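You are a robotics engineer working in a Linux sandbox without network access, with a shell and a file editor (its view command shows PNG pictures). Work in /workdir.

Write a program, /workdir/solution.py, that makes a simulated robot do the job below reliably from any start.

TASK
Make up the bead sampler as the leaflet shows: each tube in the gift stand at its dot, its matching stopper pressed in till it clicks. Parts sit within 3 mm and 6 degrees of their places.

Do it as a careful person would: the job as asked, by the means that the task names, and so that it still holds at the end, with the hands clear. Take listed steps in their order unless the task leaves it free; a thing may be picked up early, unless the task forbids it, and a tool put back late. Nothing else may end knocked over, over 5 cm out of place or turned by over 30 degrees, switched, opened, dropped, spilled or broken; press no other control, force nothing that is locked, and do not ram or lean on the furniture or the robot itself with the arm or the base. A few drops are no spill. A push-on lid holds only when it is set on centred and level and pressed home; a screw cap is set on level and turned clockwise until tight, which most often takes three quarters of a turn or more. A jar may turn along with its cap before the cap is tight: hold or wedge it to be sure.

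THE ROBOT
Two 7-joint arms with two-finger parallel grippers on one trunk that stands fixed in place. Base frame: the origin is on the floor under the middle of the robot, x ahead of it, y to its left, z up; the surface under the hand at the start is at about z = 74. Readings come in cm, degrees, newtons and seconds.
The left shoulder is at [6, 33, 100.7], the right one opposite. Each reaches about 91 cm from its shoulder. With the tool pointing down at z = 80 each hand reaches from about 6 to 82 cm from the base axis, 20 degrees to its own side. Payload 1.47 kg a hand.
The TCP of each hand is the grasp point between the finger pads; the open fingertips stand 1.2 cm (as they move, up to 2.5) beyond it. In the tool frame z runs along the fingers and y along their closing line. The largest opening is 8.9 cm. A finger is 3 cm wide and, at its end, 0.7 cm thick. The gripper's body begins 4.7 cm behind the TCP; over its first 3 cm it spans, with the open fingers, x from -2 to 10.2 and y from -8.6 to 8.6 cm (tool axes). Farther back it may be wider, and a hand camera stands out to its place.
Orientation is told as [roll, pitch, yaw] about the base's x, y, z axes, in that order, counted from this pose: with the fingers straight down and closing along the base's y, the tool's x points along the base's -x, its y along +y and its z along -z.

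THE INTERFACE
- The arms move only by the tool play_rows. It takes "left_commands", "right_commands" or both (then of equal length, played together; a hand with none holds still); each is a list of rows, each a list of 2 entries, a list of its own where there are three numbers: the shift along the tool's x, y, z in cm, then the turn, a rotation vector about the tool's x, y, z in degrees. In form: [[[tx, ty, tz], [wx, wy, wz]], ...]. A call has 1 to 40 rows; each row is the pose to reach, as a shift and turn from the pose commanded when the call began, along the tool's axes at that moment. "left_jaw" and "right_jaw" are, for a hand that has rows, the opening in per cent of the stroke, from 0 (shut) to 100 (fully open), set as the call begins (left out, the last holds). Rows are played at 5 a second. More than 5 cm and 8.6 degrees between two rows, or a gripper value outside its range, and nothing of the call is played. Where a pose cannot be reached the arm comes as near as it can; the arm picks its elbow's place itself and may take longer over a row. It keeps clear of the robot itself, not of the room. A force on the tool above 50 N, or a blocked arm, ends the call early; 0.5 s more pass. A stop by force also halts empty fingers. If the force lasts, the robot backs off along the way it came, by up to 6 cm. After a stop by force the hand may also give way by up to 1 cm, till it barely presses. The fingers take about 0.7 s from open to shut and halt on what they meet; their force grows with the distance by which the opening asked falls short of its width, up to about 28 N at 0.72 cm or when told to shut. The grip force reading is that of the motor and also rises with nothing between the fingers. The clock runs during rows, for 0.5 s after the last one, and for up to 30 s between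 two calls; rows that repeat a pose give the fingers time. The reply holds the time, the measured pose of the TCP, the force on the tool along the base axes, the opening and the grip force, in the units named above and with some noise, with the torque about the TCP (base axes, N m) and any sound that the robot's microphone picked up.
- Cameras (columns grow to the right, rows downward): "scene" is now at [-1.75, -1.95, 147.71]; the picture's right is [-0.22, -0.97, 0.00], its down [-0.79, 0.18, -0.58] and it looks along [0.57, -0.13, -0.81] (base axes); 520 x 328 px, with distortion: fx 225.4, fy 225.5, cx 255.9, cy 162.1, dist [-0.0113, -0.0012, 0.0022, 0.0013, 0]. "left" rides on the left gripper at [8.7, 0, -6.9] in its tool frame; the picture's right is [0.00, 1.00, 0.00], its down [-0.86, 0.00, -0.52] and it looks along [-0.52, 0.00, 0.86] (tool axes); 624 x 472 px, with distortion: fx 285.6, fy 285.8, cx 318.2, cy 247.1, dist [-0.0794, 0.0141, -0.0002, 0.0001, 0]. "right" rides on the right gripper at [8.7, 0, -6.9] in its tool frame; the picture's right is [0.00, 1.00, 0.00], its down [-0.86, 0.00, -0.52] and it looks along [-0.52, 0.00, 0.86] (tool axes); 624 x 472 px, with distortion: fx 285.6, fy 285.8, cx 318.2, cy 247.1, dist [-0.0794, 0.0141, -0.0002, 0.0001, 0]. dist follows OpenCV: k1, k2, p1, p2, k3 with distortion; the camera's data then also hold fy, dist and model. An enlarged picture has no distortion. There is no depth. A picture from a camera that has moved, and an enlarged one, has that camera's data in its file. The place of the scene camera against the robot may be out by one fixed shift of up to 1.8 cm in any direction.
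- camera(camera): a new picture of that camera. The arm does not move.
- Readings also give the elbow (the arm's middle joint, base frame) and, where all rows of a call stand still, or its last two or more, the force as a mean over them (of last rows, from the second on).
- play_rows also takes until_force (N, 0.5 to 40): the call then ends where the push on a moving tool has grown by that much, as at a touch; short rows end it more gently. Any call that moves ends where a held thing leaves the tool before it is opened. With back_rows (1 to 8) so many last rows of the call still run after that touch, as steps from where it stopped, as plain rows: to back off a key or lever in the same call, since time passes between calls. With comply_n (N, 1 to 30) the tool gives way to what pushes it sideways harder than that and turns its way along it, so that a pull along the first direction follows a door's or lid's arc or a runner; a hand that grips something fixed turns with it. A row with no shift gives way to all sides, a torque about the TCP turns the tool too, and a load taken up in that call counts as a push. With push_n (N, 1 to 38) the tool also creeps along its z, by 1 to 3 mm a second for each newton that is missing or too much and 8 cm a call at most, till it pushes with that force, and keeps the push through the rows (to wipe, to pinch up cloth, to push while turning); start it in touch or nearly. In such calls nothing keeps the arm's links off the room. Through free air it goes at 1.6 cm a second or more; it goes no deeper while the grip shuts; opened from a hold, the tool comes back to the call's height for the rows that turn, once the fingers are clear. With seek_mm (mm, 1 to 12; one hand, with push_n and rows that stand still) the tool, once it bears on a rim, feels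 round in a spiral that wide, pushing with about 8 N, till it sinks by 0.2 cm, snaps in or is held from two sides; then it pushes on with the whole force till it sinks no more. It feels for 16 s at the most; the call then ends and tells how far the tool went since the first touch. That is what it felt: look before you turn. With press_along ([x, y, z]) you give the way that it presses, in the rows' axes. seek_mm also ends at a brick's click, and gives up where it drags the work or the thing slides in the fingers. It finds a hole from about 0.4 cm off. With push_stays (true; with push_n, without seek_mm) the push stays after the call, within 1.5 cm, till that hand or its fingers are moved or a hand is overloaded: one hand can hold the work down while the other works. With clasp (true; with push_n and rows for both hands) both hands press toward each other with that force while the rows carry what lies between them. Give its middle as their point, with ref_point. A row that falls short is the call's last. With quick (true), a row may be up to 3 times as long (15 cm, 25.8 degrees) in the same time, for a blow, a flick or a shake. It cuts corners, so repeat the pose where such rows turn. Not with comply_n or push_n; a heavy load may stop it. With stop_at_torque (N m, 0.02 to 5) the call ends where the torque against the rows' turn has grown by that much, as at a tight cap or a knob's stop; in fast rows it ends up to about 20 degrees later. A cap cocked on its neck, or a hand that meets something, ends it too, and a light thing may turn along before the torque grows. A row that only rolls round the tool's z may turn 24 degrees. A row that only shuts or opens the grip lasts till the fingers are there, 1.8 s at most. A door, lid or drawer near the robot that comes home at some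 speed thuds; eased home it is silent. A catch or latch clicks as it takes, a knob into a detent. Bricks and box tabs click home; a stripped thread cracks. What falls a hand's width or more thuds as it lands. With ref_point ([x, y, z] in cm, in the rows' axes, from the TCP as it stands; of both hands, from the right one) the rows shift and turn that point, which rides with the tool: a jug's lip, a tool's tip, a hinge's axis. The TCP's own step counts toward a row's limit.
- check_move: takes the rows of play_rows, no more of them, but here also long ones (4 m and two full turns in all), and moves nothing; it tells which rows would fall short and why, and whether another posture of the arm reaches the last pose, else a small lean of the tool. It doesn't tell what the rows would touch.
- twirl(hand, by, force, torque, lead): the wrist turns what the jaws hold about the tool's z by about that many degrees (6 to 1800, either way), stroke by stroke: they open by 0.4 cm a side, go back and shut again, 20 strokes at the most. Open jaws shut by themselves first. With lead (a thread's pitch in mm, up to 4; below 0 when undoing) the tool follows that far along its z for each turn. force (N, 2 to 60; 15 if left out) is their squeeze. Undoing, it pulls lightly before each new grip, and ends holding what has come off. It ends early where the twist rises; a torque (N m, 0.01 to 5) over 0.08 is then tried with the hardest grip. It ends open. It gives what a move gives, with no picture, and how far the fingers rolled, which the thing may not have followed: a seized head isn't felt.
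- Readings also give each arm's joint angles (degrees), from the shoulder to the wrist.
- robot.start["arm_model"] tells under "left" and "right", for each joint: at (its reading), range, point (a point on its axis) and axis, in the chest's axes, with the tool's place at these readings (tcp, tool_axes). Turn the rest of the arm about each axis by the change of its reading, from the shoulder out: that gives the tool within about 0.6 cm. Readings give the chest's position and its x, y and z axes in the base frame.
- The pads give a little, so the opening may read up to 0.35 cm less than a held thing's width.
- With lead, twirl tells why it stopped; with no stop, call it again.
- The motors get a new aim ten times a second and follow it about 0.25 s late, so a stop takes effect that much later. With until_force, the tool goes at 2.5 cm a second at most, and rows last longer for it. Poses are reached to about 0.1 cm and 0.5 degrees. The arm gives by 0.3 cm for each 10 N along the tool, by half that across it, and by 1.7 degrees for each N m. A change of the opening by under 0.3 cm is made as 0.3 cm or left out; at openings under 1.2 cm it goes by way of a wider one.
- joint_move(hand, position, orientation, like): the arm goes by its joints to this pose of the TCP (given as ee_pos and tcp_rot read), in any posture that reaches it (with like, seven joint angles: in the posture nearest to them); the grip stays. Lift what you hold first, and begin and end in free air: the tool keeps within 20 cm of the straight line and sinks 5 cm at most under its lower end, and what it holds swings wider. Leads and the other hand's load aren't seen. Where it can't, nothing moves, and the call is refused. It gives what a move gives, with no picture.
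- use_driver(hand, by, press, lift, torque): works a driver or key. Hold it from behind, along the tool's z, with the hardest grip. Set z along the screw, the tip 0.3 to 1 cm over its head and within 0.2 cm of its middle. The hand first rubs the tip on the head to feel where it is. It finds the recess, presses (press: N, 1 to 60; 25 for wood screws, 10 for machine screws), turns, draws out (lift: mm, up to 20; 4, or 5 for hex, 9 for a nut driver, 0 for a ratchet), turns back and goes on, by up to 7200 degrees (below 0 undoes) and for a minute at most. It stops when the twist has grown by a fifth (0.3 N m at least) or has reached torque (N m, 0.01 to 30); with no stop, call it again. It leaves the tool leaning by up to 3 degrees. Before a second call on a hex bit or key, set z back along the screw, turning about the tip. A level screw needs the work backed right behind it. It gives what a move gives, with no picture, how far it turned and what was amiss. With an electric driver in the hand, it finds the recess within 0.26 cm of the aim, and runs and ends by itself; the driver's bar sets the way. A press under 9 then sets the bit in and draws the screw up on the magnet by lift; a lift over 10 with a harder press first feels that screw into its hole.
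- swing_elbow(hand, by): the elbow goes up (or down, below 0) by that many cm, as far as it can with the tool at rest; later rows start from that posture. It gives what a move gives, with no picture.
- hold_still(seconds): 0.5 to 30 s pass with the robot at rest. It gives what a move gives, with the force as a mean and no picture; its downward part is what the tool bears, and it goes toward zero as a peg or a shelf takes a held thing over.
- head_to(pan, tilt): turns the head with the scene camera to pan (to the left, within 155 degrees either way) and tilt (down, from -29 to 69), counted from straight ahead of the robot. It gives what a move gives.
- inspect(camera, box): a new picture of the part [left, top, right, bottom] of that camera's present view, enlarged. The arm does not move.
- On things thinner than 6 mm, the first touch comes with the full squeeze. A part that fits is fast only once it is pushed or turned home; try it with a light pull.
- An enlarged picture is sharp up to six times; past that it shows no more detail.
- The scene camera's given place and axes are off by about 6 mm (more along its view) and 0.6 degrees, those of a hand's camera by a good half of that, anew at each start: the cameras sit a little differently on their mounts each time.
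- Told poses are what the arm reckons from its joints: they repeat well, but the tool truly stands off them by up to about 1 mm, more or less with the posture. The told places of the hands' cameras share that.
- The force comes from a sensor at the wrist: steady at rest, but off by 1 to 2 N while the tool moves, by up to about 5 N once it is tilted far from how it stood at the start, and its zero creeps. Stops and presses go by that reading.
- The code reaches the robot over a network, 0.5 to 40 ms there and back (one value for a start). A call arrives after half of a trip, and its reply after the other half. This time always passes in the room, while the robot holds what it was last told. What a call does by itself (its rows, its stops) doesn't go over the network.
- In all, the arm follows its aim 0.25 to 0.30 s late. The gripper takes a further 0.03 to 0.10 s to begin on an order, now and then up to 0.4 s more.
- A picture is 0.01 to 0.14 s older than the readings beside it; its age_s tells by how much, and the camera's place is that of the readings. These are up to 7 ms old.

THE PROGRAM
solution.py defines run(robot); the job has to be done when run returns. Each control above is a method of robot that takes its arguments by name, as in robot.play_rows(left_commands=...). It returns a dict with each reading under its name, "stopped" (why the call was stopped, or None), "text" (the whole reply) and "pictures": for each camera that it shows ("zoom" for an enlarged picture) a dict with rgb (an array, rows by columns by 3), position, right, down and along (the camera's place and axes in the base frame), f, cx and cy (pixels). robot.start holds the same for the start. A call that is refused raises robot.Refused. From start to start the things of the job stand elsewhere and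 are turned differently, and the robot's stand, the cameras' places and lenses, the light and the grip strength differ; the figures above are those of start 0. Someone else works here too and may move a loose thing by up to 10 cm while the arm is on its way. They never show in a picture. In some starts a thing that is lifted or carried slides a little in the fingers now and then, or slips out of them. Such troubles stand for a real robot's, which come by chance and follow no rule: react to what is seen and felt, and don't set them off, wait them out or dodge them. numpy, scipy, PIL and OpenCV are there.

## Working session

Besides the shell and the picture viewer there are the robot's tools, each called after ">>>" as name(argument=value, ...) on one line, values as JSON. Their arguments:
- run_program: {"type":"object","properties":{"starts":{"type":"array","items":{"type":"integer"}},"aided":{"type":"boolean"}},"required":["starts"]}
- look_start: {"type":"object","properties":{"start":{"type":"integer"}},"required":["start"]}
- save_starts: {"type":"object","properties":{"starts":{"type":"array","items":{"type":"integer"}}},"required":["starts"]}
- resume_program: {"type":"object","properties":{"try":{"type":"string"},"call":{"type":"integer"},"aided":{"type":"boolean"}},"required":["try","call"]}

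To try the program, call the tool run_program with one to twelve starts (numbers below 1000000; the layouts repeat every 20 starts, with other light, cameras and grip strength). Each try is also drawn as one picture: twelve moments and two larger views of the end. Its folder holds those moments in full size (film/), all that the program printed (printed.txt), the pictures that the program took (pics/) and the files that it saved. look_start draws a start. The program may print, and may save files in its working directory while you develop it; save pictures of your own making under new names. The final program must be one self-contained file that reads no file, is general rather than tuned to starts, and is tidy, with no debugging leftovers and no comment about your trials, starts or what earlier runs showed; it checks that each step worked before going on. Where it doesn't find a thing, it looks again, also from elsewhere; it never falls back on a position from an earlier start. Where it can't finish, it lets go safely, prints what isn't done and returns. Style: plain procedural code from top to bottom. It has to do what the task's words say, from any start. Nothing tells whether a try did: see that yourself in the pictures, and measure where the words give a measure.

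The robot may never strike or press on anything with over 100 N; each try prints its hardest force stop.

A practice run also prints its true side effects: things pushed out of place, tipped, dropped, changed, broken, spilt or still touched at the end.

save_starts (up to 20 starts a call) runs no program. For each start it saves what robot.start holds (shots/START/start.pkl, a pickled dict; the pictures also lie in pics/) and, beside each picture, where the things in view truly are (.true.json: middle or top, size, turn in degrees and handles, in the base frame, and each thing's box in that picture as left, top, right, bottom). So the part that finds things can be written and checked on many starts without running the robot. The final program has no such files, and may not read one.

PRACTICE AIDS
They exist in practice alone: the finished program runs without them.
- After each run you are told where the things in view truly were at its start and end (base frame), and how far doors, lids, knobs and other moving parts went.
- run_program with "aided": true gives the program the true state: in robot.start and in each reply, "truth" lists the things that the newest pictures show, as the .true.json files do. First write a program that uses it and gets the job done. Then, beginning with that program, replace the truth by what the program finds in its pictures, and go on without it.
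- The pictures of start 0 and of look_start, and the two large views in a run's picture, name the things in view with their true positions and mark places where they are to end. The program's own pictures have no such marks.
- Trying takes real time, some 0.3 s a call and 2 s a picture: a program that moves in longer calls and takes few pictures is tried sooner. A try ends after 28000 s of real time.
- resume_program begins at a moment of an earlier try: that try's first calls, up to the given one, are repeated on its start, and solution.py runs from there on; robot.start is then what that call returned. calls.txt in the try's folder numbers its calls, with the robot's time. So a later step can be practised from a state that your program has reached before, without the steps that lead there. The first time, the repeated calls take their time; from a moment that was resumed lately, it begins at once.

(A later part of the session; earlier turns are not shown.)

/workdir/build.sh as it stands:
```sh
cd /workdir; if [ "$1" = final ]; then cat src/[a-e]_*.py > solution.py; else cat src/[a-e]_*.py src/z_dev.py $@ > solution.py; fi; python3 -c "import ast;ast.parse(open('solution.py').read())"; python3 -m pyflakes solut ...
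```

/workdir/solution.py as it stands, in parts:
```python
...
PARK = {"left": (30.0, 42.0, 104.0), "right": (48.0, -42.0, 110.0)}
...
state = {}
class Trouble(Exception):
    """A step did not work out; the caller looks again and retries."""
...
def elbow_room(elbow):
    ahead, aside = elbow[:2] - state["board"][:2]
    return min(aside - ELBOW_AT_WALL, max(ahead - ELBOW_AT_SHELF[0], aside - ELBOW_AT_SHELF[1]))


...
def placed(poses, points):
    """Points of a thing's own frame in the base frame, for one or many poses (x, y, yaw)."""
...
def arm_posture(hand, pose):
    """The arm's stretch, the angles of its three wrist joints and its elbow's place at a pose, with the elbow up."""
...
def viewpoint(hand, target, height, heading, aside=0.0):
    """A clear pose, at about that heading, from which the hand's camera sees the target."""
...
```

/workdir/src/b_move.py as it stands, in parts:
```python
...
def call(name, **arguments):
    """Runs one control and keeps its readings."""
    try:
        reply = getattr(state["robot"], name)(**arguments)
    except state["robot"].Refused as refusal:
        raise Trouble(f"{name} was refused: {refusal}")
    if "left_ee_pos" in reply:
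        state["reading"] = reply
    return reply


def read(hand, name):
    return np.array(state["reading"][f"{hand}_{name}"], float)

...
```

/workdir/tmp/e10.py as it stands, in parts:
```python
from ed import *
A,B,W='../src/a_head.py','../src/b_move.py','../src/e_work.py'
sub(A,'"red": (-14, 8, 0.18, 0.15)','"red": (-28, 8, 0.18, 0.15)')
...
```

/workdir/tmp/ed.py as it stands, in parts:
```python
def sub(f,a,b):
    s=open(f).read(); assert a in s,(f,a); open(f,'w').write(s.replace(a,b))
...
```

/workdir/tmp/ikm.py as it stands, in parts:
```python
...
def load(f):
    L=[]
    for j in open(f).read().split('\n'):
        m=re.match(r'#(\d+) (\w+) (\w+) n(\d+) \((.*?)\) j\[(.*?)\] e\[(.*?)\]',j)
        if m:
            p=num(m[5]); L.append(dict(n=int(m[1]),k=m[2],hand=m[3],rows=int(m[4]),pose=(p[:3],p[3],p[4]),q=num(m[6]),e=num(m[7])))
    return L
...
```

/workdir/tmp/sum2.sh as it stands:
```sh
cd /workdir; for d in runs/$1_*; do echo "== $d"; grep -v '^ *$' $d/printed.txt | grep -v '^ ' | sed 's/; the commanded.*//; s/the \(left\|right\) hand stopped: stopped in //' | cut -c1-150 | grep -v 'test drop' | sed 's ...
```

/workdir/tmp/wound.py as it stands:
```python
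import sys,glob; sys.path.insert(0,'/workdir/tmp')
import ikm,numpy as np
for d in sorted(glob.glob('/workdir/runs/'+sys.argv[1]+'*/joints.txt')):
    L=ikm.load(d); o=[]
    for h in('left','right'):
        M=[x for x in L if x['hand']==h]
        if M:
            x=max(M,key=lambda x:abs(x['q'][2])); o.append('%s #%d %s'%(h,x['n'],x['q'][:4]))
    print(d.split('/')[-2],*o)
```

>>> run_program(starts=[548,551,546,559,558,538], aided=true)

```text
start 548: the program ran to its end; ended at 607 s after 293 calls; force stops 0; side effects: none; picture: runs/056_start548/film.png
truly, at the start (base frame, cm): red bead tube middle [61.5, 26.5, 79.2], turned -90.0 degrees; orange bead tube middle [53.0, 29.2, 79.2], turned -90.0 degrees; yellow bead tube middle [45.5, 25.1, 78.9], turned 90.0 degrees; green bead tube middle [61.5, 21.0, 79.2], turned -90.0 degrees; blue bead tube middle [61.5, 32.0, 79.2], turned -90.0 degrees; red stopper middle [49.3, -29.3, 76.2], turned 31.0 degrees; orange stopper middle [55.4, -13.6, 76.2], turned -59.0 degrees; yellow stopper middle [57.0, -20.0, 76.2], turned -90.0 degrees; green stopper middle [59.9, -34.4, 75.0], turned -16.0 degrees; blue stopper middle [48.6, -16.1, 76.2], turned -173.0 degrees; walnut gift stand middle [57.5, 3.0, 77.0], turned -90.0 degrees; cream project board middle [55.0, 3.0, 75.8], turned -90.0 degrees
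truly, at the end (base frame, cm): red bead tube middle [61.5, 26.5, 79.2], turned -90.0 degrees; orange bead tube middle [53.0, 29.2, 79.2], turned -90.0 degrees; yellow bead tube middle [45.5, 25.1, 78.9], turned 90.0 degrees; green bead tube middle [61.5, 21.0, 79.2], turned -90.0 degrees; blue bead tube middle [61.5, 32.0, 79.2], turned -90.0 degrees; red stopper middle [49.3, -29.3, 76.2], turned 31.0 degrees; orange stopper middle [55.4, -13.6, 76.2], turned -59.0 degrees; yellow stopper middle [57.0, -20.0, 76.2], turned -90.0 degrees; green stopper middle [59.9, -34.4, 75.0], turned -16.0 degrees; blue stopper middle [48.6, -16.1, 76.2], turned -173.0 degrees; walnut gift stand middle [57.5, 3.0, 77.0], turned -90.0 degrees; cream project board middle [55.0, 3.0, 75.8], turned -90.0 degrees

start 551: the program ran to its end; ended at 621 s after 315 calls; force stops 0; side effects: none; picture: runs/056_start551/film.png
truly, at the start (base frame, cm): red bead tube middle [64.8, 25.0, 78.9], turned -162.0 degrees; orange bead tube middle [52.1, 33.1, 78.9], turned 114.0 degrees; yellow bead tube middle [45.5, 25.8, 78.9], turned -173.0 degrees; green bead tube middle [64.6, 18.4, 78.9], turned -58.0 degrees; blue bead tube middle [64.3, 38.7, 77.7], turned -158.0 degrees; red stopper middle [44.6, -22.9, 76.2], turned -119.0 degrees; orange stopper middle [62.4, -16.7, 76.2], turned 155.0 degrees; yellow stopper middle [54.8, -18.4, 76.2], turned 82.0 degrees; green stopper middle [59.7, -25.0, 76.2], turned 134.0 degrees; blue stopper middle [41.1, -12.7, 76.2], turned 169.0 degrees; walnut gift stand middle [57.5, 3.0, 77.0], turned -90.0 degrees; cream project board middle [55.0, 3.0, 75.8], turned -90.0 degrees
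truly, at the end (base frame, cm): red bead tube middle [64.8, 25.0, 78.9], turned -162.0 degrees; orange bead tube middle [52.1, 33.1, 78.9], turned 114.0 degrees; yellow bead tube middle [45.5, 25.8, 78.9], turned -173.0 degrees; green bead tube middle [64.6, 18.4, 78.9], turned -58.0 degrees; blue bead tube middle [64.3, 38.7, 77.7], turned -158.0 degrees; red stopper middle [44.6, -22.9, 76.2], turned -119.0 degrees; orange stopper middle [62.4, -16.7, 76.2], turned 155.0 degrees; yellow stopper middle [54.8, -18.4, 76.2], turned 82.0 degrees; green stopper middle [59.7, -25.0, 76.2], turned 134.0 degrees; blue stopper middle [41.1, -12.7, 76.2], turned 169.0 degrees; walnut gift stand middle [57.5, 3.0, 77.0], turned -90.0 degrees; cream project board middle [55.0, 3.0, 75.8], turned -90.0 degrees; leaflet middle [84.6, 13.9, 87.3], turned -91.0 degrees

start 546: the program ran to its end; ended at 529 s after 243 calls; force stops 0; side effects: none; picture: runs/056_start546/film.png
truly, at the start (base frame, cm): red bead tube middle [71.5, 16.5, 79.2], turned -90.0 degrees; orange bead tube middle [52.2, 15.9, 78.9], turned 124.0 degrees; yellow bead tube middle [56.4, 9.3, 78.9], turned 71.0 degrees; green bead tube middle [67.8, 9.6, 78.9], turned 28.0 degrees; blue bead tube middle [71.5, 22.0, 79.2], turned -90.0 degrees; red stopper middle [54.3, -33.9, 76.2], turned 142.0 degrees; orange stopper middle [67.8, -21.8, 76.2], turned -109.0 degrees; yellow stopper middle [67.0, -30.0, 76.2], turned -90.0 degrees; green stopper middle [69.5, -42.7, 75.0], turned -12.0 degrees; blue stopper middle [59.4, -17.8, 76.2], turned -102.0 degrees; cream project board middle [65.0, -7.0, 75.8], turned -90.0 degrees; walnut gift stand middle [67.5, -7.0,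 77.0], turned -90.0 degrees
truly, at the end (base frame, cm): red bead tube middle [71.5, 16.5, 79.2], turned -90.0 degrees; orange bead tube middle [52.2, 15.9, 78.9], turned 124.0 degrees; yellow bead tube middle [56.4, 9.3, 78.9], turned 71.0 degrees; green bead tube middle [67.8, 9.6, 78.9], turned 28.0 degrees; blue bead tube middle [71.5, 22.0, 79.2], turned -90.0 degrees; red stopper middle [54.3, -33.9, 76.2], turned 142.0 degrees; orange stopper middle [67.8, -21.8, 76.2], turned -109.0 degrees; yellow stopper middle [67.0, -30.0, 76.2], turned -90.0 degrees; green stopper middle [69.5, -42.7, 75.0], turned -12.0 degrees; blue stopper middle [59.4, -17.8, 76.2], turned -102.0 degrees; walnut gift stand middle [67.5, -7.0, 77.0], turned -90.0 degrees; cream project board middle [65.0, -7.0, 75.8], turned -90.0 degrees; leaflet middle [96.4, -9.0, 87.3], turned -91.0 degrees

start 559: the program ran to its end; ended at 658 s after 308 calls; force stops 0; side effects: none; picture: runs/056_start559/film.png
truly, at the start (base frame, cm): red bead tube middle [61.5, 21.5, 79.2], turned -90.0 degrees; orange bead tube middle [52.5, 28.8, 78.9], turned -173.0 degrees; yellow bead tube middle [46.1, 14.0, 78.9], turned 126.0 degrees; green bead tube middle [61.5, 16.0, 79.2], turned -90.0 degrees; blue bead tube middle [60.5, 31.0, 78.9], turned -29.0 degrees; red stopper middle [53.5, -41.0, 75.0], turned 144.0 degrees; orange stopper middle [64.9, -14.4, 76.2], turned -53.0 degrees; yellow stopper middle [57.0, -25.0, 76.2], turned -90.0 degrees; green stopper middle [59.8, -31.4, 76.2], turned 52.0 degrees; blue stopper middle [51.7, -23.0, 76.2], turned 12.0 degrees; walnut gift stand middle [57.5, -2.0, 77.0], turned -90.0 degrees; cream project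 board middle [55.0, -2.0, 75.8], turned -90.0 degrees
truly, at the end (base frame, cm): red bead tube middle [61.5, 21.5, 79.2], turned -90.0 degrees; orange bead tube middle [52.5, 28.8, 78.9], turned -173.0 degrees; yellow bead tube middle [46.1, 14.0, 78.9], turned 126.0 degrees; green bead tube middle [61.5, 16.0, 79.2], turned -90.0 degrees; blue bead tube middle [60.5, 31.0, 78.9], turned -29.0 degrees; red stopper middle [53.5, -41.0, 75.0], turned 144.0 degrees; orange stopper middle [64.9, -14.4, 76.2], turned -53.0 degrees; yellow stopper middle [57.0, -25.0, 76.2], turned -90.0 degrees; green stopper middle [59.8, -31.4, 76.2], turned 52.0 degrees; blue stopper middle [51.7, -23.0, 76.2], turned 12.0 degrees; walnut gift stand middle [57.5, -2.0, 77.0], turned -90.0 degrees; cream project board middle [55.0, -2.0, 75.8], turned -90.0 degrees; leaflet middle [85.0, -4.2, 87.3], turned -85.0 degrees

start 558: the program ran to its end; ended at 695 s after 375 calls; force stops 0; side effects: none; picture: runs/056_start558/film.png
truly, at the start (base frame, cm): red bead tube middle [56.5, 26.5, 79.2], turned -90.0 degrees; orange bead tube middle [40.6, 26.9, 78.9], turned 97.0 degrees; yellow bead tube middle [42.2, 19.3, 78.9], turned 142.0 degrees; green bead tube middle [56.5, 21.0, 79.2], turned -90.0 degrees; blue bead tube middle [56.5, 32.0, 79.2], turned -90.0 degrees; red stopper middle [41.2, -26.5, 76.2], turned -149.0 degrees; orange stopper middle [48.5, -19.1, 76.2], turned -116.0 degrees; yellow stopper middle [54.5, -20.9, 76.2], turned -106.0 degrees; green stopper middle [57.9, -25.3, 76.2], turned -74.0 degrees; blue stopper middle [36.4, -13.1, 76.2], turned -133.0 degrees; walnut gift stand middle [52.5, 3.0, 77.0], turned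 -90.0 degrees; cream project board middle [50.0, 3.0, 75.8], turned -90.0 degrees
truly, at the end (base frame, cm): red bead tube middle [56.5, 26.5, 79.2], turned -90.0 degrees; orange bead tube middle [40.6, 26.9, 78.9], turned 97.0 degrees; yellow bead tube middle [42.2, 19.3, 78.9], turned 142.0 degrees; green bead tube middle [56.5, 21.0, 79.2], turned -90.0 degrees; blue bead tube middle [56.5, 32.0, 79.2], turned -90.0 degrees; red stopper middle [41.2, -26.5, 76.2], turned -149.0 degrees; orange stopper middle [48.5, -19.1, 76.2], turned -116.0 degrees; yellow stopper middle [54.5, -20.9, 76.2], turned -106.0 degrees; green stopper middle [57.9, -25.3, 76.2], turned -74.0 degrees; blue stopper middle [36.4, -13.1, 76.2], turned -133.0 degrees; walnut gift stand middle [52.5, 3.0, 77.0], turned -90.0 degrees; cream project board middle [50.0, 3.0, 75.8], turned -90.0 degrees

start 538: the program ran to its end; ended at 551 s after 256 calls; force stops 0; side effects: none; picture: runs/056_start538/film.png
truly, at the start (base frame, cm): red bead tube middle [56.5, 26.5, 79.2], turned -90.0 degrees; orange bead tube middle [40.6, 26.9, 78.9], turned 97.0 degrees; yellow bead tube middle [42.2, 19.3, 78.9], turned 142.0 degrees; green bead tube middle [56.5, 21.0, 79.2], turned -90.0 degrees; blue bead tube middle [56.5, 32.0, 79.2], turned -90.0 degrees; red stopper middle [41.2, -26.5, 76.2], turned -149.0 degrees; orange stopper middle [48.5, -19.1, 76.2], turned -116.0 degrees; yellow stopper middle [54.5, -20.9, 76.2], turned -106.0 degrees; green stopper middle [57.9, -25.3, 76.2], turned -74.0 degrees; blue stopper middle [36.4, -13.1, 76.2], turned -133.0 degrees; walnut gift stand middle [52.5, 3.0, 77.0], turned -90.0 degrees; cream project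 board middle [50.0, 3.0, 75.8], turned -90.0 degrees; leaflet middle [78.5, 15.5, 87.3], turned -90.0 degrees
truly, at the end (base frame, cm): red bead tube middle [56.5, 26.5, 79.2], turned -90.0 degrees; orange bead tube middle [40.6, 26.9, 78.9], turned 97.0 degrees; yellow bead tube middle [42.2, 19.3, 78.9], turned 142.0 degrees; green bead tube middle [56.5, 21.0, 79.2], turned -90.0 degrees; blue bead tube middle [56.5, 32.0, 79.2], turned -90.0 degrees; red stopper middle [41.2, -26.5, 76.2], turned -149.0 degrees; orange stopper middle [48.5, -19.1, 76.2], turned -116.0 degrees; yellow stopper middle [54.5, -20.9, 76.2], turned -106.0 degrees; green stopper middle [57.9, -25.3, 76.2], turned -74.0 degrees; blue stopper middle [36.4, -13.1, 76.2], turned -133.0 degrees; walnut gift stand middle [52.5, 3.0, 77.0], turned -90.0 degrees; cream project board middle [50.0, 3.0, 75.8], turned -90.0 degrees
```

```bash
cd /workdir && for d in runs/056_*; do echo == $d; grep -v '^ *$' $d/printed.txt | grep -v GUARD | cut -c1-360; grep -c GUARD $d/printed.txt; done; python3 tmp/wound.py 056
```

```text
== runs/056_start538
  #4 6s find_workplace (array([48.38,  3.05, -0.25]), array([67.81, 15.52, -0.88])) [0.1]
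least elbow room (6.3, 211)
cpu 14 mem 113
0
== runs/056_start546
  #5 7s find_workplace (array([62.85, -5.97,  0.42]), array([84.64, -7.95, -0.5 ])) [0.1]
      #184 MISPREDICTED 5.333298571283606 3.953517666435438 [-73.9  42.1  81.1 115.6 -37.5  54.  -37.8]
least elbow room (4.0, 184)
cpu 13 mem 113
1
== runs/056_start548
  #4 5s find_workplace (array([53.66,  4.36, -0.02]), array([75.75, 16.28, -7.51])) [0.1]
      #211 MOVE ([42.31 21.86 90.12], -194.82, 52.70) [ 82.1  40.3 -14.7  84.5 -50.2  62.9 112.7] -> ['([42.31 21.86 90.12], -194.82, 52.70)', '([42.31 21.86 90.12], -194.82, 0.00)', '([ 22.27 -35.93 106.  ], -150.00, 10.00)'] got ([ 30.69 -11.59  99.33], -168.57, 5.90) [  -0.3    5.9 -168.6] [ 43.4 -33.8  -0.6 144.4  -3.5  64.2  32.9] [ -2.6  -41.2  127.99]
Trouble: the right elbow would come too near the wall.
least elbow room (3.3, 210)
cpu 15 mem 113
13
== runs/056_start551
  #3 4s find_workplace (array([56.8 ,  1.66,  0.62]), array([77.62, 12.92, -1.02])) [0.1]
      #13 MISPREDICTED 5.063594772922151 3.93415279928049 [ 52.7 -26.3 -50.2 124.7 -15.5  62.4 -23.8]
least elbow room (3.9, 13)
cpu 14 mem 113
17
== runs/056_start558
  #3 4s find_workplace (array([49.46,  1.97, -0.18]), array([68.81, 14.37, -0.55])) [0.1]
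      #52 MISPREDICTED 16.105256667027135 7.636573254098089 [  5.6 -45.   -0.5 173.4 -54.   47.4 103. ]
      #330 MOVE ([ 35.21 -18.87  90.08], -149.94, 44.90) [ 30.3 -37.2  16.3 171.4 116.1  -2.7 -99.9] -> ['([ 35.21 -18.87  90.08], -149.94, 44.90)', '([ 46.65 -29.41 100.  ], -135.00, 0.00)'] got ([ 35.23 -18.84  90.08], -149.84, 44.90) [   0.2   44.9 -149.7] [  32.4  -35.5   11.4  168.5  126.5   -4.4 -113.8] [ -5.4  -39.01 127.5 ] 
Trouble: the right elbow would come too near the wall.
      #332 MOVE ([ 35.23 -18.84  90.08], -149.84, 44.90) [  32.4  -35.5   11.4  168.5  126.5   -4.4 -113.8] -> ['([ 35.23 -18.84  90.08], -149.84, 44.90)', '([ 48. -42. 110.], -90.00, 0.00)', '([ 48. -42. 110.], -90.00, 0.00)'] got ([ 35.28 -18.82  90.09], -149.93, 44.70) [  -0.1   44.7 -150. ] [  34.4  -32.7   -2.2  162.   157.    -6.5 -156.1] [ -3.29 -39.5
Trouble: the right elbow would come too near the wall.
least elbow room (3.8, 333)
cpu 15 mem 113
29
== runs/056_start559
  #4 9s find_workplace (array([55.71, -2.19,  0.11]), array([76.41, -5.4 ,  5.65])) [0.1]
      #297 MISPREDICTED 13.15461124887063 12.084115383038998 [ -25.9   30.8   28.3   93.6   16.7   77.5 -125.4]
least elbow room (5.9, 117)
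cpu 16 mem 113
7
056_start538 left #169 [-62. -54.  85. 134.] right #15 [-33. -35.  58. 158.]
056_start546 left #125 [-116.  -48.  171.   75.] right #184 [-74.  42.  81. 116.]
056_start548 left #41 [-150.   56.  149.  140.] right #53 [ -5.  24.  66. 118.]
056_start551 left #135 [-174.   48.  162.  141.] right #272 [-133.   15.  169.  137.]
056_start558 left #312 [-172.   48.  161.  141.] right #29 [-130.   13.  170.  134.]
056_start559 left #216 [-68. -13.  97. 135.] right #158 [-131.  -48.  171.   65.]
```

```bash
cd /workdir; sh build.sh; cat > tmp/vp.py <<'EOF'
import sys; sys.path.insert(0,'/workdir'); sys.path.insert(0,'/workdir/tmp')
import solution as s, pickle, numpy as np, ikm, glob
class Rb: pass
r=Rb(); r.start=pickle.load(open('/workdir/shots/0/start.pkl','rb'))
for b in ((50,-12),(55,-2),(45,-2),(55,-7),(45,-7),(65,-7),(65,-12),(55,3),(60,-7),(55,-12),(50,3)):
  for dx,dy in ((0,0),(2,2.5)):
    B=np.array([b[0]+dx,b[1]+dy,0.]); s.state.update(robot=r,reading=r.start,board=B,stand=B+(2.5,0,0),leaflet=B+(21,0,0),parts={})
    o=[]
    for a,c,h in s.SURVEY+s.WIDER_SURVEY:
        t=s.placed(B,(a,-c,0))
        try: p=s.viewpoint('right',t,101.,-h); o.append('%.0f/%.0f'%(s.elbow_room(s.arm_posture('right',p)[4]),np.linalg.norm((p[0]-t)[:2])))
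        except s.Trouble: o.append('NONE')
    print(B[:2],*o,'park %.0f'%s.elbow_room(s.arm_posture('right',(np.array(s.PARK['right']),-90.,0.))[4]))
D=[x['e']-s.arm_posture('right',x['pose'])[4] for f in glob.glob('/workdir/runs/056*/joints.txt') for x in ikm.load(f) if x['hand']=='right' and abs(x['q'][2])<6]
print(len(D),np.percentile(D,[5,50,95],axis=0).round(1))
EOF
python3 tmp/vp.py
```

```text
[ 50. -12.] 21/2 16/2 23/2 24/2 27/2 20/2 7/2 30/2 park 24
[52.  -9.5] 22/2 16/2 23/2 24/2 24/2 16/2 8/2 29/2 park 22
[55. -2.] 21/2 17/2 20/2 18/2 17/2 6/2 12/2 25/2 park 18
[57.   0.5] 20/2 16/2 18/2 16/2 15/2 6/2 12/2 24/2 park 15
[45. -2.] 17/2 15/2 17/2 18/2 19/2 7/2 5/2 22/2 park 18
[47.   0.5] 16/2 12/2 15/2 15/2 16/2 6/2 5/2 21/2 park 15
[55. -7.] 22/2 16/2 24/2 23/2 21/2 11/2 9/2 28/2 park 19
[57.  -4.5] 23/2 16/2 22/2 20/2 19/2 7/2 9/2 27/2 park 17
[45. -7.] 20/2 16/2 22/2 23/2 24/2 16/2 10/2 25/2 park 23
[47.  -4.5] 19/2 16/2 20/2 21/2 21/2 11/2 9/2 24/2 park 20
[65. -7.] 21/2 16/2 23/2 22/2 19/2 8/2 7/2 28/2 park 9
[67.  -4.5] 21/2 16/2 23/2 20/2 17/2 7/2 7/2 25/2 park 7
[ 65. -12.] 19/2 16/2 23/2 23/2 23/2 13/2 12/2 31/2 park 13
[67.  -9.5] 20/2 16/2 23/2 23/2 21/2 10/2 10/2 28/2 park 10
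[55.  3.] 18/2 13/2 16/2 13/2 13/2 6/2 9/2 22/2 park 13
[57.   5.5] 18/2 11/2 14/2 12/2 10/2 6/2 9/2 21/2 park 10
[60. -7.] 21/2 16/2 23/2 22/2 20/2 10/2 7/2 29/2 park 14
[62.  -4.5] 22/2 16/2 23/2 20/2 18/2 7/2 8/2 27/2 park 12
[ 55. -12.] 20/2 16/2 23/2 24/2 25/2 17/2 8/2 31/2 park 19
[57.  -9.5] 21/2 16/2 23/2 23/2 23/2 13/2 7/2 30/2 park 17
[50.  3.] 16/2 11/2 14/2 13/2 13/2 6/2 6/2 20/2 park 13
[52.   5.5] 16/2 9/2 13/2 11/2 10/2 6/2 6/2 20/2 park 10
280 [[-0.5 -0.9 -0.5]
 [-0.4  0.1 -0.5]
 [ 0.5  0.3  0.5]]
```

>>> run_program(starts=[600,601,602,603,604,605], aided=true)

```text
start 600: the program ran to its end; ended at 432 s after 291 calls; force stops 0; side effects: none; picture: runs/057_start600/film.png
truly, at the start (base frame, cm): red bead tube middle [53.0, 12.7, 78.9], turned 47.0 degrees; orange bead tube middle [49.6, 21.9, 78.9], turned 4.0 degrees; yellow bead tube middle [42.6, 8.9, 78.9], turned -55.0 degrees; green bead tube middle [56.5, 6.0, 79.2], turned -90.0 degrees; blue bead tube middle [58.2, 20.8, 78.9], turned -30.0 degrees; red stopper middle [42.6, -36.7, 76.2], turned -99.0 degrees; orange stopper middle [60.0, -23.1, 76.2], turned 119.0 degrees; yellow stopper middle [50.5, -32.3, 76.2], turned 127.0 degrees; green stopper middle [58.6, -37.5, 76.2], turned -156.0 degrees; blue stopper middle [44.2, -25.3, 76.2], turned -36.0 degrees; walnut gift stand middle [52.5, -12.0, 77.0], turned -90.0 degrees; cream project board middle [50.0, -12.0, 75.8], turned -90.0 degrees; leaflet middle [77.6, -20.4, 87.3], turned -90.0 degrees
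truly, at the end (base frame, cm): red bead tube middle [52.8, -3.6, 79.7], turned 47.0 degrees; orange bead tube middle [52.8, -7.8, 79.7], turned 2.0 degrees; yellow bead tube middle [52.9, -12.0, 79.7], turned -55.0 degrees; green bead tube middle [52.9, -16.2, 79.7], turned -90.0 degrees; blue bead tube middle [52.9, -20.4, 79.7], turned 0.0 degrees; red stopper middle [52.8, -3.6, 83.7], turned -99.0 degrees; orange stopper middle [52.8, -7.8, 83.7], turned -167.0 degrees; yellow stopper middle [52.9, -12.1, 83.7], turned 126.0 degrees; green stopper middle [52.9, -16.2, 83.7], turned -157.0 degrees; blue stopper middle [52.9, -20.5, 83.7], turned -35.0 degrees

start 601: the program ran to its end; ended at 416 s after 295 calls; force stops 0; side effects: none; picture: runs/057_start601/film.png
truly, at the start (base frame, cm): red bead tube middle [61.5, 21.5, 79.2], turned -90.0 degrees; orange bead tube middle [47.1, 26.8, 78.9], turned 61.0 degrees; yellow bead tube middle [50.9, 13.3, 78.9], turned 42.0 degrees; green bead tube middle [61.5, 16.0, 79.2], turned -90.0 degrees; blue bead tube middle [61.5, 27.0, 79.2], turned -90.0 degrees; red stopper middle [51.0, -27.3, 76.2], turned -46.0 degrees; orange stopper middle [63.7, -20.8, 76.2], turned 59.0 degrees; yellow stopper middle [57.0, -25.0, 76.2], turned -90.0 degrees; green stopper middle [61.4, -27.3, 76.2], turned -54.0 degrees; blue stopper middle [43.1, -15.4, 76.2], turned 112.0 degrees; walnut gift stand middle [57.5, -2.0, 77.0], turned -90.0 degrees; cream project board middle [55.0, -2.0, 75.8], turned -90.0 degrees
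truly, at the end (base frame, cm): red bead tube middle [58.0, 6.3, 79.7], turned -91.0 degrees; orange bead tube middle [57.9, 2.1, 79.7], turned 59.0 degrees; yellow bead tube middle [57.9, -2.1, 79.7], turned 41.0 degrees; green bead tube middle [57.8, -6.3, 79.7], turned -90.0 degrees; blue bead tube middle [57.8, -10.5, 79.7], turned -90.0 degrees; red stopper middle [58.0, 6.3, 83.7], turned -47.0 degrees; orange stopper middle [57.9, 2.1, 83.7], turned 61.0 degrees; yellow stopper middle [57.9, -2.1, 83.7], turned -120.0 degrees; green stopper middle [57.8, -6.3, 83.7], turned -54.0 degrees; blue stopper middle [57.8, -10.5, 83.7], turned 113.0 degrees

start 602: the program ran to its end; ended at 471 s after 322 calls; force stops 0; side effects: none; picture: runs/057_start602/film.png
truly, at the start (base frame, cm): red bead tube middle [61.5, 21.5, 79.2], turned -90.0 degrees; orange bead tube middle [51.8, 31.8, 78.9], turned 110.0 degrees; yellow bead tube middle [47.4, 22.1, 78.9], turned 116.0 degrees; green bead tube middle [58.2, 16.3, 78.9], turned 28.0 degrees; blue bead tube middle [65.1, 30.4, 78.9], turned -132.0 degrees; red stopper middle [48.8, -27.0, 76.2], turned -157.0 degrees; orange stopper middle [64.7, -10.1, 76.2], turned -128.0 degrees; yellow stopper middle [56.0, -23.5, 76.2], turned 86.0 degrees; green stopper middle [65.0, -28.3, 76.2], turned -52.0 degrees; blue stopper middle [46.7, -19.9, 76.2], turned -69.0 degrees; walnut gift stand middle [57.5, -2.0, 77.0], turned -90.0 degrees; cream project board middle [55.0, -2.0, 75.8], turned -90.0 degrees
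truly, at the end (base frame, cm): red bead tube middle [57.9, 6.4, 79.7], turned -97.0 degrees; orange bead tube middle [57.9, 2.1, 79.7], turned 108.0 degrees; yellow bead tube middle [57.9, -2.1, 79.7], turned 112.0 degrees; green bead tube middle [57.9, -6.2, 79.7], turned 31.0 degrees; blue bead tube middle [57.9, -10.4, 79.7], turned -133.0 degrees; red stopper middle [57.9, 6.4, 83.7], turned -153.0 degrees; orange stopper middle [57.9, 2.1, 83.7], turned -44.0 degrees; yellow stopper middle [57.9, -2.1, 83.7], turned 85.0 degrees; green stopper middle [57.9, -6.2, 83.7], turned -52.0 degrees; blue stopper middle [57.9, -10.4, 83.7], turned -57.0 degrees

start 603: the program ran to its end; ended at 421 s after 292 calls; force stops 0; side effects: none; picture: runs/057_start603/film.png
truly, at the start (base frame, cm): red bead tube middle [51.5, 21.5, 79.2], turned -90.0 degrees; orange bead tube middle [33.8, 26.8, 78.9], turned 175.0 degrees; yellow bead tube middle [32.5, 21.0, 78.9], turned 11.0 degrees; green bead tube middle [51.5, 16.0, 79.2], turned -90.0 degrees; blue bead tube middle [53.8, 30.3, 78.9], turned -100.0 degrees; red stopper middle [34.4, -27.7, 76.2], turned 0.0 degrees; orange stopper middle [51.0, -20.0, 76.2], turned -90.0 degrees; yellow stopper middle [47.0, -25.0, 76.2], turned -90.0 degrees; green stopper middle [49.1, -33.5, 76.2], turned -80.0 degrees; blue stopper middle [37.4, -12.5, 76.2], turned 79.0 degrees; walnut gift stand middle [47.5, -2.0, 77.0], turned -90.0 degrees; cream project board middle [45.0, -2.0, 75.8], turned -90.0 degrees; leaflet middle [71.8, -13.5, 87.3], turned -89.0 degrees
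truly, at the end (base frame, cm): red bead tube middle [47.9, 6.3, 79.7], turned -91.0 degrees; orange bead tube middle [47.9, 2.1, 79.7], turned 174.0 degrees; yellow bead tube middle [47.8, -2.1, 79.7], turned 11.0 degrees; green bead tube middle [47.9, -6.2, 79.7], turned -92.0 degrees; blue bead tube middle [47.8, -10.5, 79.7], turned -114.0 degrees; red stopper middle [47.9, 6.3, 83.7], turned 0.0 degrees; orange stopper middle [47.9, 2.1, 83.7], turned -91.0 degrees; yellow stopper middle [47.8, -2.1, 83.7], turned -91.0 degrees; green stopper middle [47.9, -6.2, 83.7], turned -80.0 degrees; blue stopper middle [47.8, -10.5, 83.7], turned 80.0 degrees

start 604: the program ran to its end; ended at 452 s after 311 calls; force stops 0; side effects: none; picture: runs/057_start604/film.png
truly, at the start (base frame, cm): red bead tube middle [61.5, 16.5, 79.2], turned -90.0 degrees; orange bead tube middle [47.4, 17.5, 78.9], turned 162.0 degrees; yellow bead tube middle [45.0, 12.7, 78.9], turned 53.0 degrees; green bead tube middle [58.9, 8.1, 78.9], turned -17.0 degrees; blue bead tube middle [64.3, 26.5, 78.9], turned 93.0 degrees; red stopper middle [46.9, -35.2, 76.2], turned -76.0 degrees; orange stopper middle [60.7, -26.3, 76.2], turned 85.0 degrees; yellow stopper middle [57.0, -30.0, 76.2], turned -90.0 degrees; green stopper middle [59.3, -39.2, 76.2], turned -32.0 degrees; blue stopper middle [47.9, -22.9, 76.2], turned -70.0 degrees; walnut gift stand middle [57.5, -7.0, 77.0], turned -90.0 degrees; cream project board middle [55.0, -7.0, 75.8], turned -90.0 degrees
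truly, at the end (base frame, cm): red bead tube middle [58.0, 1.4, 79.7], turned -92.0 degrees; orange bead tube middle [58.0, -2.8, 79.7], turned 164.0 degrees; yellow bead tube middle [57.9, -7.0, 79.7], turned 52.0 degrees; green bead tube middle [57.9, -11.2, 79.7], turned -17.0 degrees; blue bead tube middle [57.9, -15.4, 79.7], turned 124.0 degrees; red stopper middle [58.0, 1.4, 83.7], turned -77.0 degrees; orange stopper middle [58.0, -2.8, 83.7], turned 83.0 degrees; yellow stopper middle [57.9, -7.0, 83.7], turned -90.0 degrees; green stopper middle [57.9, -11.2, 83.7], turned -22.0 degrees; blue stopper middle [57.9, -15.4, 83.7], turned -70.0 degrees

start 605: the program ran to its end; ended at 430 s after 303 calls; force stops 0; side effects: none; picture: runs/057_start605/film.png
truly, at the start (base frame, cm): red bead tube middle [51.5, 16.5, 79.2], turned -90.0 degrees; orange bead tube middle [35.2, 21.6, 78.9], turned 57.0 degrees; yellow bead tube middle [37.9, 8.6, 78.9], turned -81.0 degrees; green bead tube middle [51.5, 11.0, 79.2], turned -90.0 degrees; blue bead tube middle [51.5, 22.0, 79.2], turned -90.0 degrees; red stopper middle [34.6, -36.1, 76.2], turned 162.0 degrees; orange stopper middle [48.3, -24.2, 76.2], turned 35.0 degrees; yellow stopper middle [46.0, -29.8, 76.2], turned 149.0 degrees; green stopper middle [54.2, -31.8, 76.2], turned 44.0 degrees; blue stopper middle [44.1, -25.4, 76.2], turned -90.0 degrees; walnut gift stand middle [47.5, -7.0, 77.0], turned -90.0 degrees; cream project board middle [45.0, -7.0, 75.8], turned -90.0 degrees
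truly, at the end (base frame, cm): red bead tube middle [47.9, 1.3, 79.7], turned -92.0 degrees; orange bead tube middle [47.9, -2.8, 79.7], turned 56.0 degrees; yellow bead tube middle [47.8, -7.1, 79.7], turned -82.0 degrees; green bead tube middle [47.8, -11.2, 79.7], turned -90.0 degrees; blue bead tube middle [47.8, -15.4, 79.7], turned -91.0 degrees; red stopper middle [47.9, 1.3, 83.7], turned 161.0 degrees; orange stopper middle [47.9, -2.8, 83.7], turned 79.0 degrees; yellow stopper middle [47.8, -7.1, 83.7], turned 149.0 degrees; green stopper middle [47.8, -11.2, 83.7], turned 44.0 degrees; blue stopper middle [47.8, -15.4, 83.7], turned -91.0 degrees
```

```bash
cd /workdir; sh tmp/sum2.sh 057; grep -H "GUARD\|MISPRED\|LEANT" runs/057*/printed.txt | cut -c1-220
```

```text
== runs/057_start600
 1 bead sampler is made up.; 1 least elbow room (14.7, 155); 1 cpu 53 mem 492;
== runs/057_start601
 1 bead sampler is made up.; 1 least elbow room (12.7, 264); 1 cpu 40 mem 462;
== runs/057_start602
 1 blue stopper: it is not between the fingers.; 1 bead sampler is made up.; 1 least elbow room (12.8, 280); 1 cpu 48 mem 462;
== runs/057_start603
 1 bead sampler is made up.; 1 least elbow room (9.7, 155); 1 cpu 43 mem 462;
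== runs/057_start604
 1 green stopper: it is not between the fingers.; 1 bead sampler is made up.; 1 least elbow room (14.5, 153); 1 cpu 51 mem 466;
== runs/057_start605
 1 bead sampler is made up.; 1 least elbow room (10.1, 163); 1 cpu 43 mem 462;
```

>>> run_program(starts=[606,607,608,609,610,611], aided=true)

```text
start 606: the program ran to its end; ended at 474 s after 305 calls; force stops 0; side effects: none; picture: runs/058_start606/film.png
truly, at the start (base frame, cm): red bead tube middle [71.5, 16.5, 79.2], turned -90.0 degrees; orange bead tube middle [52.2, 15.9, 78.9], turned 124.0 degrees; yellow bead tube middle [56.4, 9.3, 78.9], turned 71.0 degrees; green bead tube middle [67.8, 9.6, 78.9], turned 28.0 degrees; blue bead tube middle [71.5, 22.0, 79.2], turned -90.0 degrees; red stopper middle [54.3, -33.9, 76.2], turned 142.0 degrees; orange stopper middle [67.8, -21.8, 76.2], turned -109.0 degrees; yellow stopper middle [67.0, -30.0, 76.2], turned -90.0 degrees; green stopper middle [69.5, -42.7, 75.0], turned -12.0 degrees; blue stopper middle [59.4, -17.8, 76.2], turned -102.0 degrees; cream project board middle [65.0, -7.0, 75.8], turned -90.0 degrees; walnut gift stand middle [67.5, -7.0, 77.0], turned -90.0 degrees
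truly, at the end (base frame, cm): red bead tube middle [67.9, 1.3, 79.7], turned -121.0 degrees; orange bead tube middle [67.9, -2.9, 79.7], turned 137.0 degrees; yellow bead tube middle [67.9, -7.1, 79.7], turned 70.0 degrees; green bead tube middle [67.9, -11.3, 79.7], turned 73.0 degrees; blue bead tube middle [67.8, -15.5, 79.7], turned -90.0 degrees; red stopper middle [67.9, 1.3, 83.7], turned 125.0 degrees; orange stopper middle [67.9, -2.9, 83.7], turned -110.0 degrees; yellow stopper middle [67.9, -7.1, 83.7], turned -90.0 degrees; green stopper middle [67.9, -11.3, 83.7], turned -12.0 degrees; blue stopper middle [67.8, -15.5, 83.7], turned -88.0 degrees

start 607: the program ran to its end; ended at 550 s after 346 calls; force stops 0; side effects: none; picture: runs/058_start607/film.png
truly, at the start (base frame, cm): red bead tube middle [71.5, 11.5, 79.2], turned -90.0 degrees; orange bead tube middle [58.2, 18.8, 78.9], turned 6.0 degrees; yellow bead tube middle [60.1, 5.1, 78.9], turned -71.0 degrees; green bead tube middle [74.7, 7.7, 78.9], turned 166.0 degrees; blue bead tube middle [69.8, 23.3, 77.7], turned 110.0 degrees; red stopper middle [56.4, -37.3, 76.2], turned 35.0 degrees; orange stopper middle [73.4, -30.0, 76.2], turned -94.0 degrees; yellow stopper middle [66.5, -32.3, 76.2], turned 84.0 degrees; green stopper middle [74.5, -43.9, 76.2], turned 116.0 degrees; blue stopper middle [58.8, -27.0, 76.2], turned -170.0 degrees; cream project board middle [65.0, -12.0, 75.8], turned -90.0 degrees; walnut gift stand middle [67.5, -12.0, 77.0], turned -90.0 degrees
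truly, at the end (base frame, cm): red bead tube middle [68.0, -3.6, 79.7], turned -135.0 degrees; orange bead tube middle [67.9, -7.8, 79.7], turned 21.0 degrees; yellow bead tube middle [67.9, -12.0, 79.7], turned -72.0 degrees; green bead tube middle [67.9, -16.2, 79.7], turned 90.0 degrees; blue bead tube middle [67.9, -20.3, 79.7], turned 124.0 degrees; red stopper middle [68.0, -3.6, 83.7], turned 20.0 degrees; orange stopper middle [67.9, -7.8, 83.7], turned -95.0 degrees; yellow stopper middle [67.9, -12.0, 83.7], turned 83.0 degrees; green stopper middle [67.9, -16.2, 83.7], turned 101.0 degrees; blue stopper middle [67.9, -20.3, 83.7], turned -171.0 degrees

start 608: the program ran to its end; ended at 439 s after 309 calls; force stops 0; side effects: none; picture: runs/058_start608/film.png
truly, at the start (base frame, cm): red bead tube middle [61.5, 26.5, 79.2], turned -90.0 degrees; orange bead tube middle [53.0, 29.2, 79.2], turned -90.0 degrees; yellow bead tube middle [45.5, 25.1, 78.9], turned 90.0 degrees; green bead tube middle [61.5, 21.0, 79.2], turned -90.0 degrees; blue bead tube middle [61.5, 32.0, 79.2], turned -90.0 degrees; red stopper middle [49.3, -29.3, 76.2], turned 31.0 degrees; orange stopper middle [55.4, -13.6, 76.2], turned -59.0 degrees; yellow stopper middle [57.0, -20.0, 76.2], turned -90.0 degrees; green stopper middle [59.9, -34.4, 75.0], turned -16.0 degrees; blue stopper middle [48.6, -16.1, 76.2], turned -173.0 degrees; walnut gift stand middle [57.5, 3.0, 77.0], turned -90.0 degrees; cream project board middle [55.0, 3.0, 75.8], turned -90.0 degrees
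truly, at the end (base frame, cm): red bead tube middle [57.9, 11.3, 79.7], turned -90.0 degrees; orange bead tube middle [57.9, 7.1, 79.7], turned -90.0 degrees; yellow bead tube middle [57.9, 3.0, 79.7], turned 89.0 degrees; green bead tube middle [57.9, -1.3, 79.7], turned -91.0 degrees; blue bead tube middle [57.9, -5.5, 79.7], turned -90.0 degrees; red stopper middle [57.9, 11.3, 83.7], turned 30.0 degrees; orange stopper middle [57.9, 7.1, 83.7], turned -75.0 degrees; yellow stopper middle [57.9, 3.0, 83.7], turned -90.0 degrees; green stopper middle [57.9, -1.3, 83.7], turned -17.0 degrees; blue stopper middle [57.9, -5.5, 83.7], turned -172.0 degrees

start 609: the program ran to its end; ended at 492 s after 319 calls; force stops 0; side effects: none; picture: runs/058_start609/film.png
truly, at the start (base frame, cm): red bead tube middle [51.5, 21.5, 79.2], turned -90.0 degrees; orange bead tube middle [39.4, 29.9, 78.9], turned -127.0 degrees; yellow bead tube middle [37.5, 19.3, 78.9], turned 26.0 degrees; green bead tube middle [51.5, 16.0, 79.2], turned -90.0 degrees; blue bead tube middle [51.6, 37.2, 75.1], turned -179.0 degrees; red stopper middle [45.0, -30.1, 76.2], turned -45.0 degrees; orange stopper middle [48.8, -19.6, 76.2], turned 180.0 degrees; yellow stopper middle [47.0, -25.0, 76.2], turned -90.0 degrees; green stopper middle [51.0, -26.9, 76.2], turned -5.0 degrees; blue stopper middle [42.4, -23.3, 76.2], turned 75.0 degrees; walnut gift stand middle [47.5, -2.0, 77.0], turned -90.0 degrees; cream project board middle [45.0, -2.0, 75.8], turned -90.0 degrees; leaflet middle [76.9, -3.8, 87.3], turned -81.0 degrees
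truly, at the end (base frame, cm): red bead tube middle [47.9, 6.4, 79.7], turned -91.0 degrees; orange bead tube middle [47.9, 2.1, 79.7], turned -128.0 degrees; yellow bead tube middle [47.9, -2.1, 79.7], turned 22.0 degrees; green bead tube middle [47.9, -6.3, 79.7], turned -101.0 degrees; blue bead tube middle [48.0, -10.5, 79.7], turned -44.0 degrees; red stopper middle [47.9, 6.4, 83.7], turned -46.0 degrees; orange stopper middle [47.9, 2.1, 83.7], turned 171.0 degrees; yellow stopper middle [47.9, -2.1, 83.7], turned -135.0 degrees; green stopper middle [47.9, -6.3, 83.7], turned -5.0 degrees; blue stopper middle [48.0, -10.5, 83.7], turned 78.0 degrees

start 610: the program ran to its end; ended at 431 s after 292 calls; force stops 0; side effects: none; picture: runs/058_start610/film.png
truly, at the start (base frame, cm): red bead tube middle [69.6, 21.6, 78.9], turned 130.0 degrees; orange bead tube middle [57.1, 25.6, 78.9], turned 101.0 degrees; yellow bead tube middle [61.3, 11.8, 78.9], turned -11.0 degrees; green bead tube middle [69.8, 16.4, 78.9], turned 75.0 degrees; blue bead tube middle [65.6, 28.3, 77.7], turned 141.0 degrees; red stopper middle [60.1, -39.1, 76.2], turned -163.0 degrees; orange stopper middle [69.3, -26.1, 76.2], turned 66.0 degrees; yellow stopper middle [62.0, -30.0, 76.2], turned -90.0 degrees; green stopper middle [69.6, -32.6, 76.2], turned -73.0 degrees; blue stopper middle [51.4, -20.6, 76.2], turned 87.0 degrees
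truly, at the end (base frame, cm): red bead tube middle [62.9, 1.3, 79.7], turned 130.0 degrees; orange bead tube middle [62.9, -2.8, 79.7], turned 101.0 degrees; yellow bead tube middle [62.9, -7.0, 79.7], turned 5.0 degrees; green bead tube middle [62.9, -11.2, 79.7], turned 75.0 degrees; blue bead tube middle [62.9, -15.4, 79.7], turned 170.0 degrees; red stopper middle [62.9, 1.3, 83.7], turned -163.0 degrees; orange stopper middle [62.9, -2.8, 83.7], turned 65.0 degrees; yellow stopper middle [62.9, -7.0, 83.7], turned -90.0 degrees; green stopper middle [62.9, -11.2, 83.7], turned -72.0 degrees; blue stopper middle [62.9, -15.4, 83.7], turned 86.0 degrees

start 611: the program ran to its end; ended at 422 s after 296 calls; force stops 0; side effects: none; picture: runs/058_start611/film.png
truly, at the start (base frame, cm): red bead tube middle [64.8, 25.0, 78.9], turned -162.0 degrees; orange bead tube middle [52.1, 33.1, 78.9], turned 115.0 degrees; yellow bead tube middle [45.5, 25.8, 78.9], turned -173.0 degrees; green bead tube middle [64.6, 18.4, 78.9], turned -58.0 degrees; blue bead tube middle [64.3, 38.7, 77.7], turned -158.0 degrees; red stopper middle [44.6, -22.9, 76.2], turned -119.0 degrees; orange stopper middle [62.4, -16.7, 76.2], turned 155.0 degrees; yellow stopper middle [54.8, -18.4, 76.2], turned 82.0 degrees; green stopper middle [59.7, -25.0, 76.2], turned 135.0 degrees; blue stopper middle [41.1, -12.7, 76.2], turned 169.0 degrees; walnut gift stand middle [57.5, 3.0, 77.0], turned -90.0 degrees; cream project board middle [55.0, 3.0, 75.8], turned -90.0 degrees
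truly, at the end (base frame, cm): red bead tube middle [58.0, 11.3, 79.7], turned -166.0 degrees; orange bead tube middle [57.9, 7.1, 79.7], turned 124.0 degrees; yellow bead tube middle [57.9, 2.9, 79.7], turned -173.0 degrees; green bead tube middle [58.0, -1.3, 79.7], turned -57.0 degrees; blue bead tube middle [58.0, -5.4, 79.7], turned -158.0 degrees; red stopper middle [58.0, 11.3, 83.7], turned -118.0 degrees; orange stopper middle [57.9, 7.1, 83.7], turned 155.0 degrees; yellow stopper middle [57.9, 3.0, 83.7], turned 82.0 degrees; green stopper middle [58.0, -1.3, 83.7], turned 135.0 degrees; blue stopper middle [58.0, -5.4, 83.7], turned 169.0 degrees
```

```bash
cd /workdir; sh tmp/sum2.sh 058; grep -H "GUARD\|MISPRED\|LEANT" runs/058*/printed.txt | cut -c1-220
```

```text
== runs/058_start606
 1 bead sampler is made up.; 1 least elbow room (7.8, 6); 1 cpu 59 mem 467;
== runs/058_start607
 1 red tube needs a closer look.; 1 bead sampler is made up.; 1 least elbow room (12.8, 37); 1 cpu 89 mem 533;
== runs/058_start608
 1 bead sampler is made up.; 1 least elbow room (8.9, 260); 1 cpu 44 mem 462;
== runs/058_start609
 1 bead sampler is made up.; 1 least elbow room (14.9, 26); 1 cpu 75 mem 511;
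== runs/058_start610
 1 bead sampler is made up.; 1 least elbow room (14.4, 291); 1 cpu 47 mem 463;
== runs/058_start611
 1 bead sampler is made up.; 1 least elbow room (11.4, 243); 1 cpu 42 mem 462;
```

```bash
cd /workdir/tmp && python3 - <<'EOF'
from ed import *
sub('../src/b_move.py','''        state["reading"] = reply
    return reply
''','''        state["reading"] = reply
    for line in reply["text"].splitlines():
        if "leant on" in line:
            raise Trouble(line)
    return reply
''')
sub('../src/b_move.py','"""Runs one control and keeps its readings."""','"""Runs one control and keeps its readings; an arm that touched the room ends the step."""')
EOF
cd ..; sh build.sh; grep -c . solution.py
```

```text
1607
```

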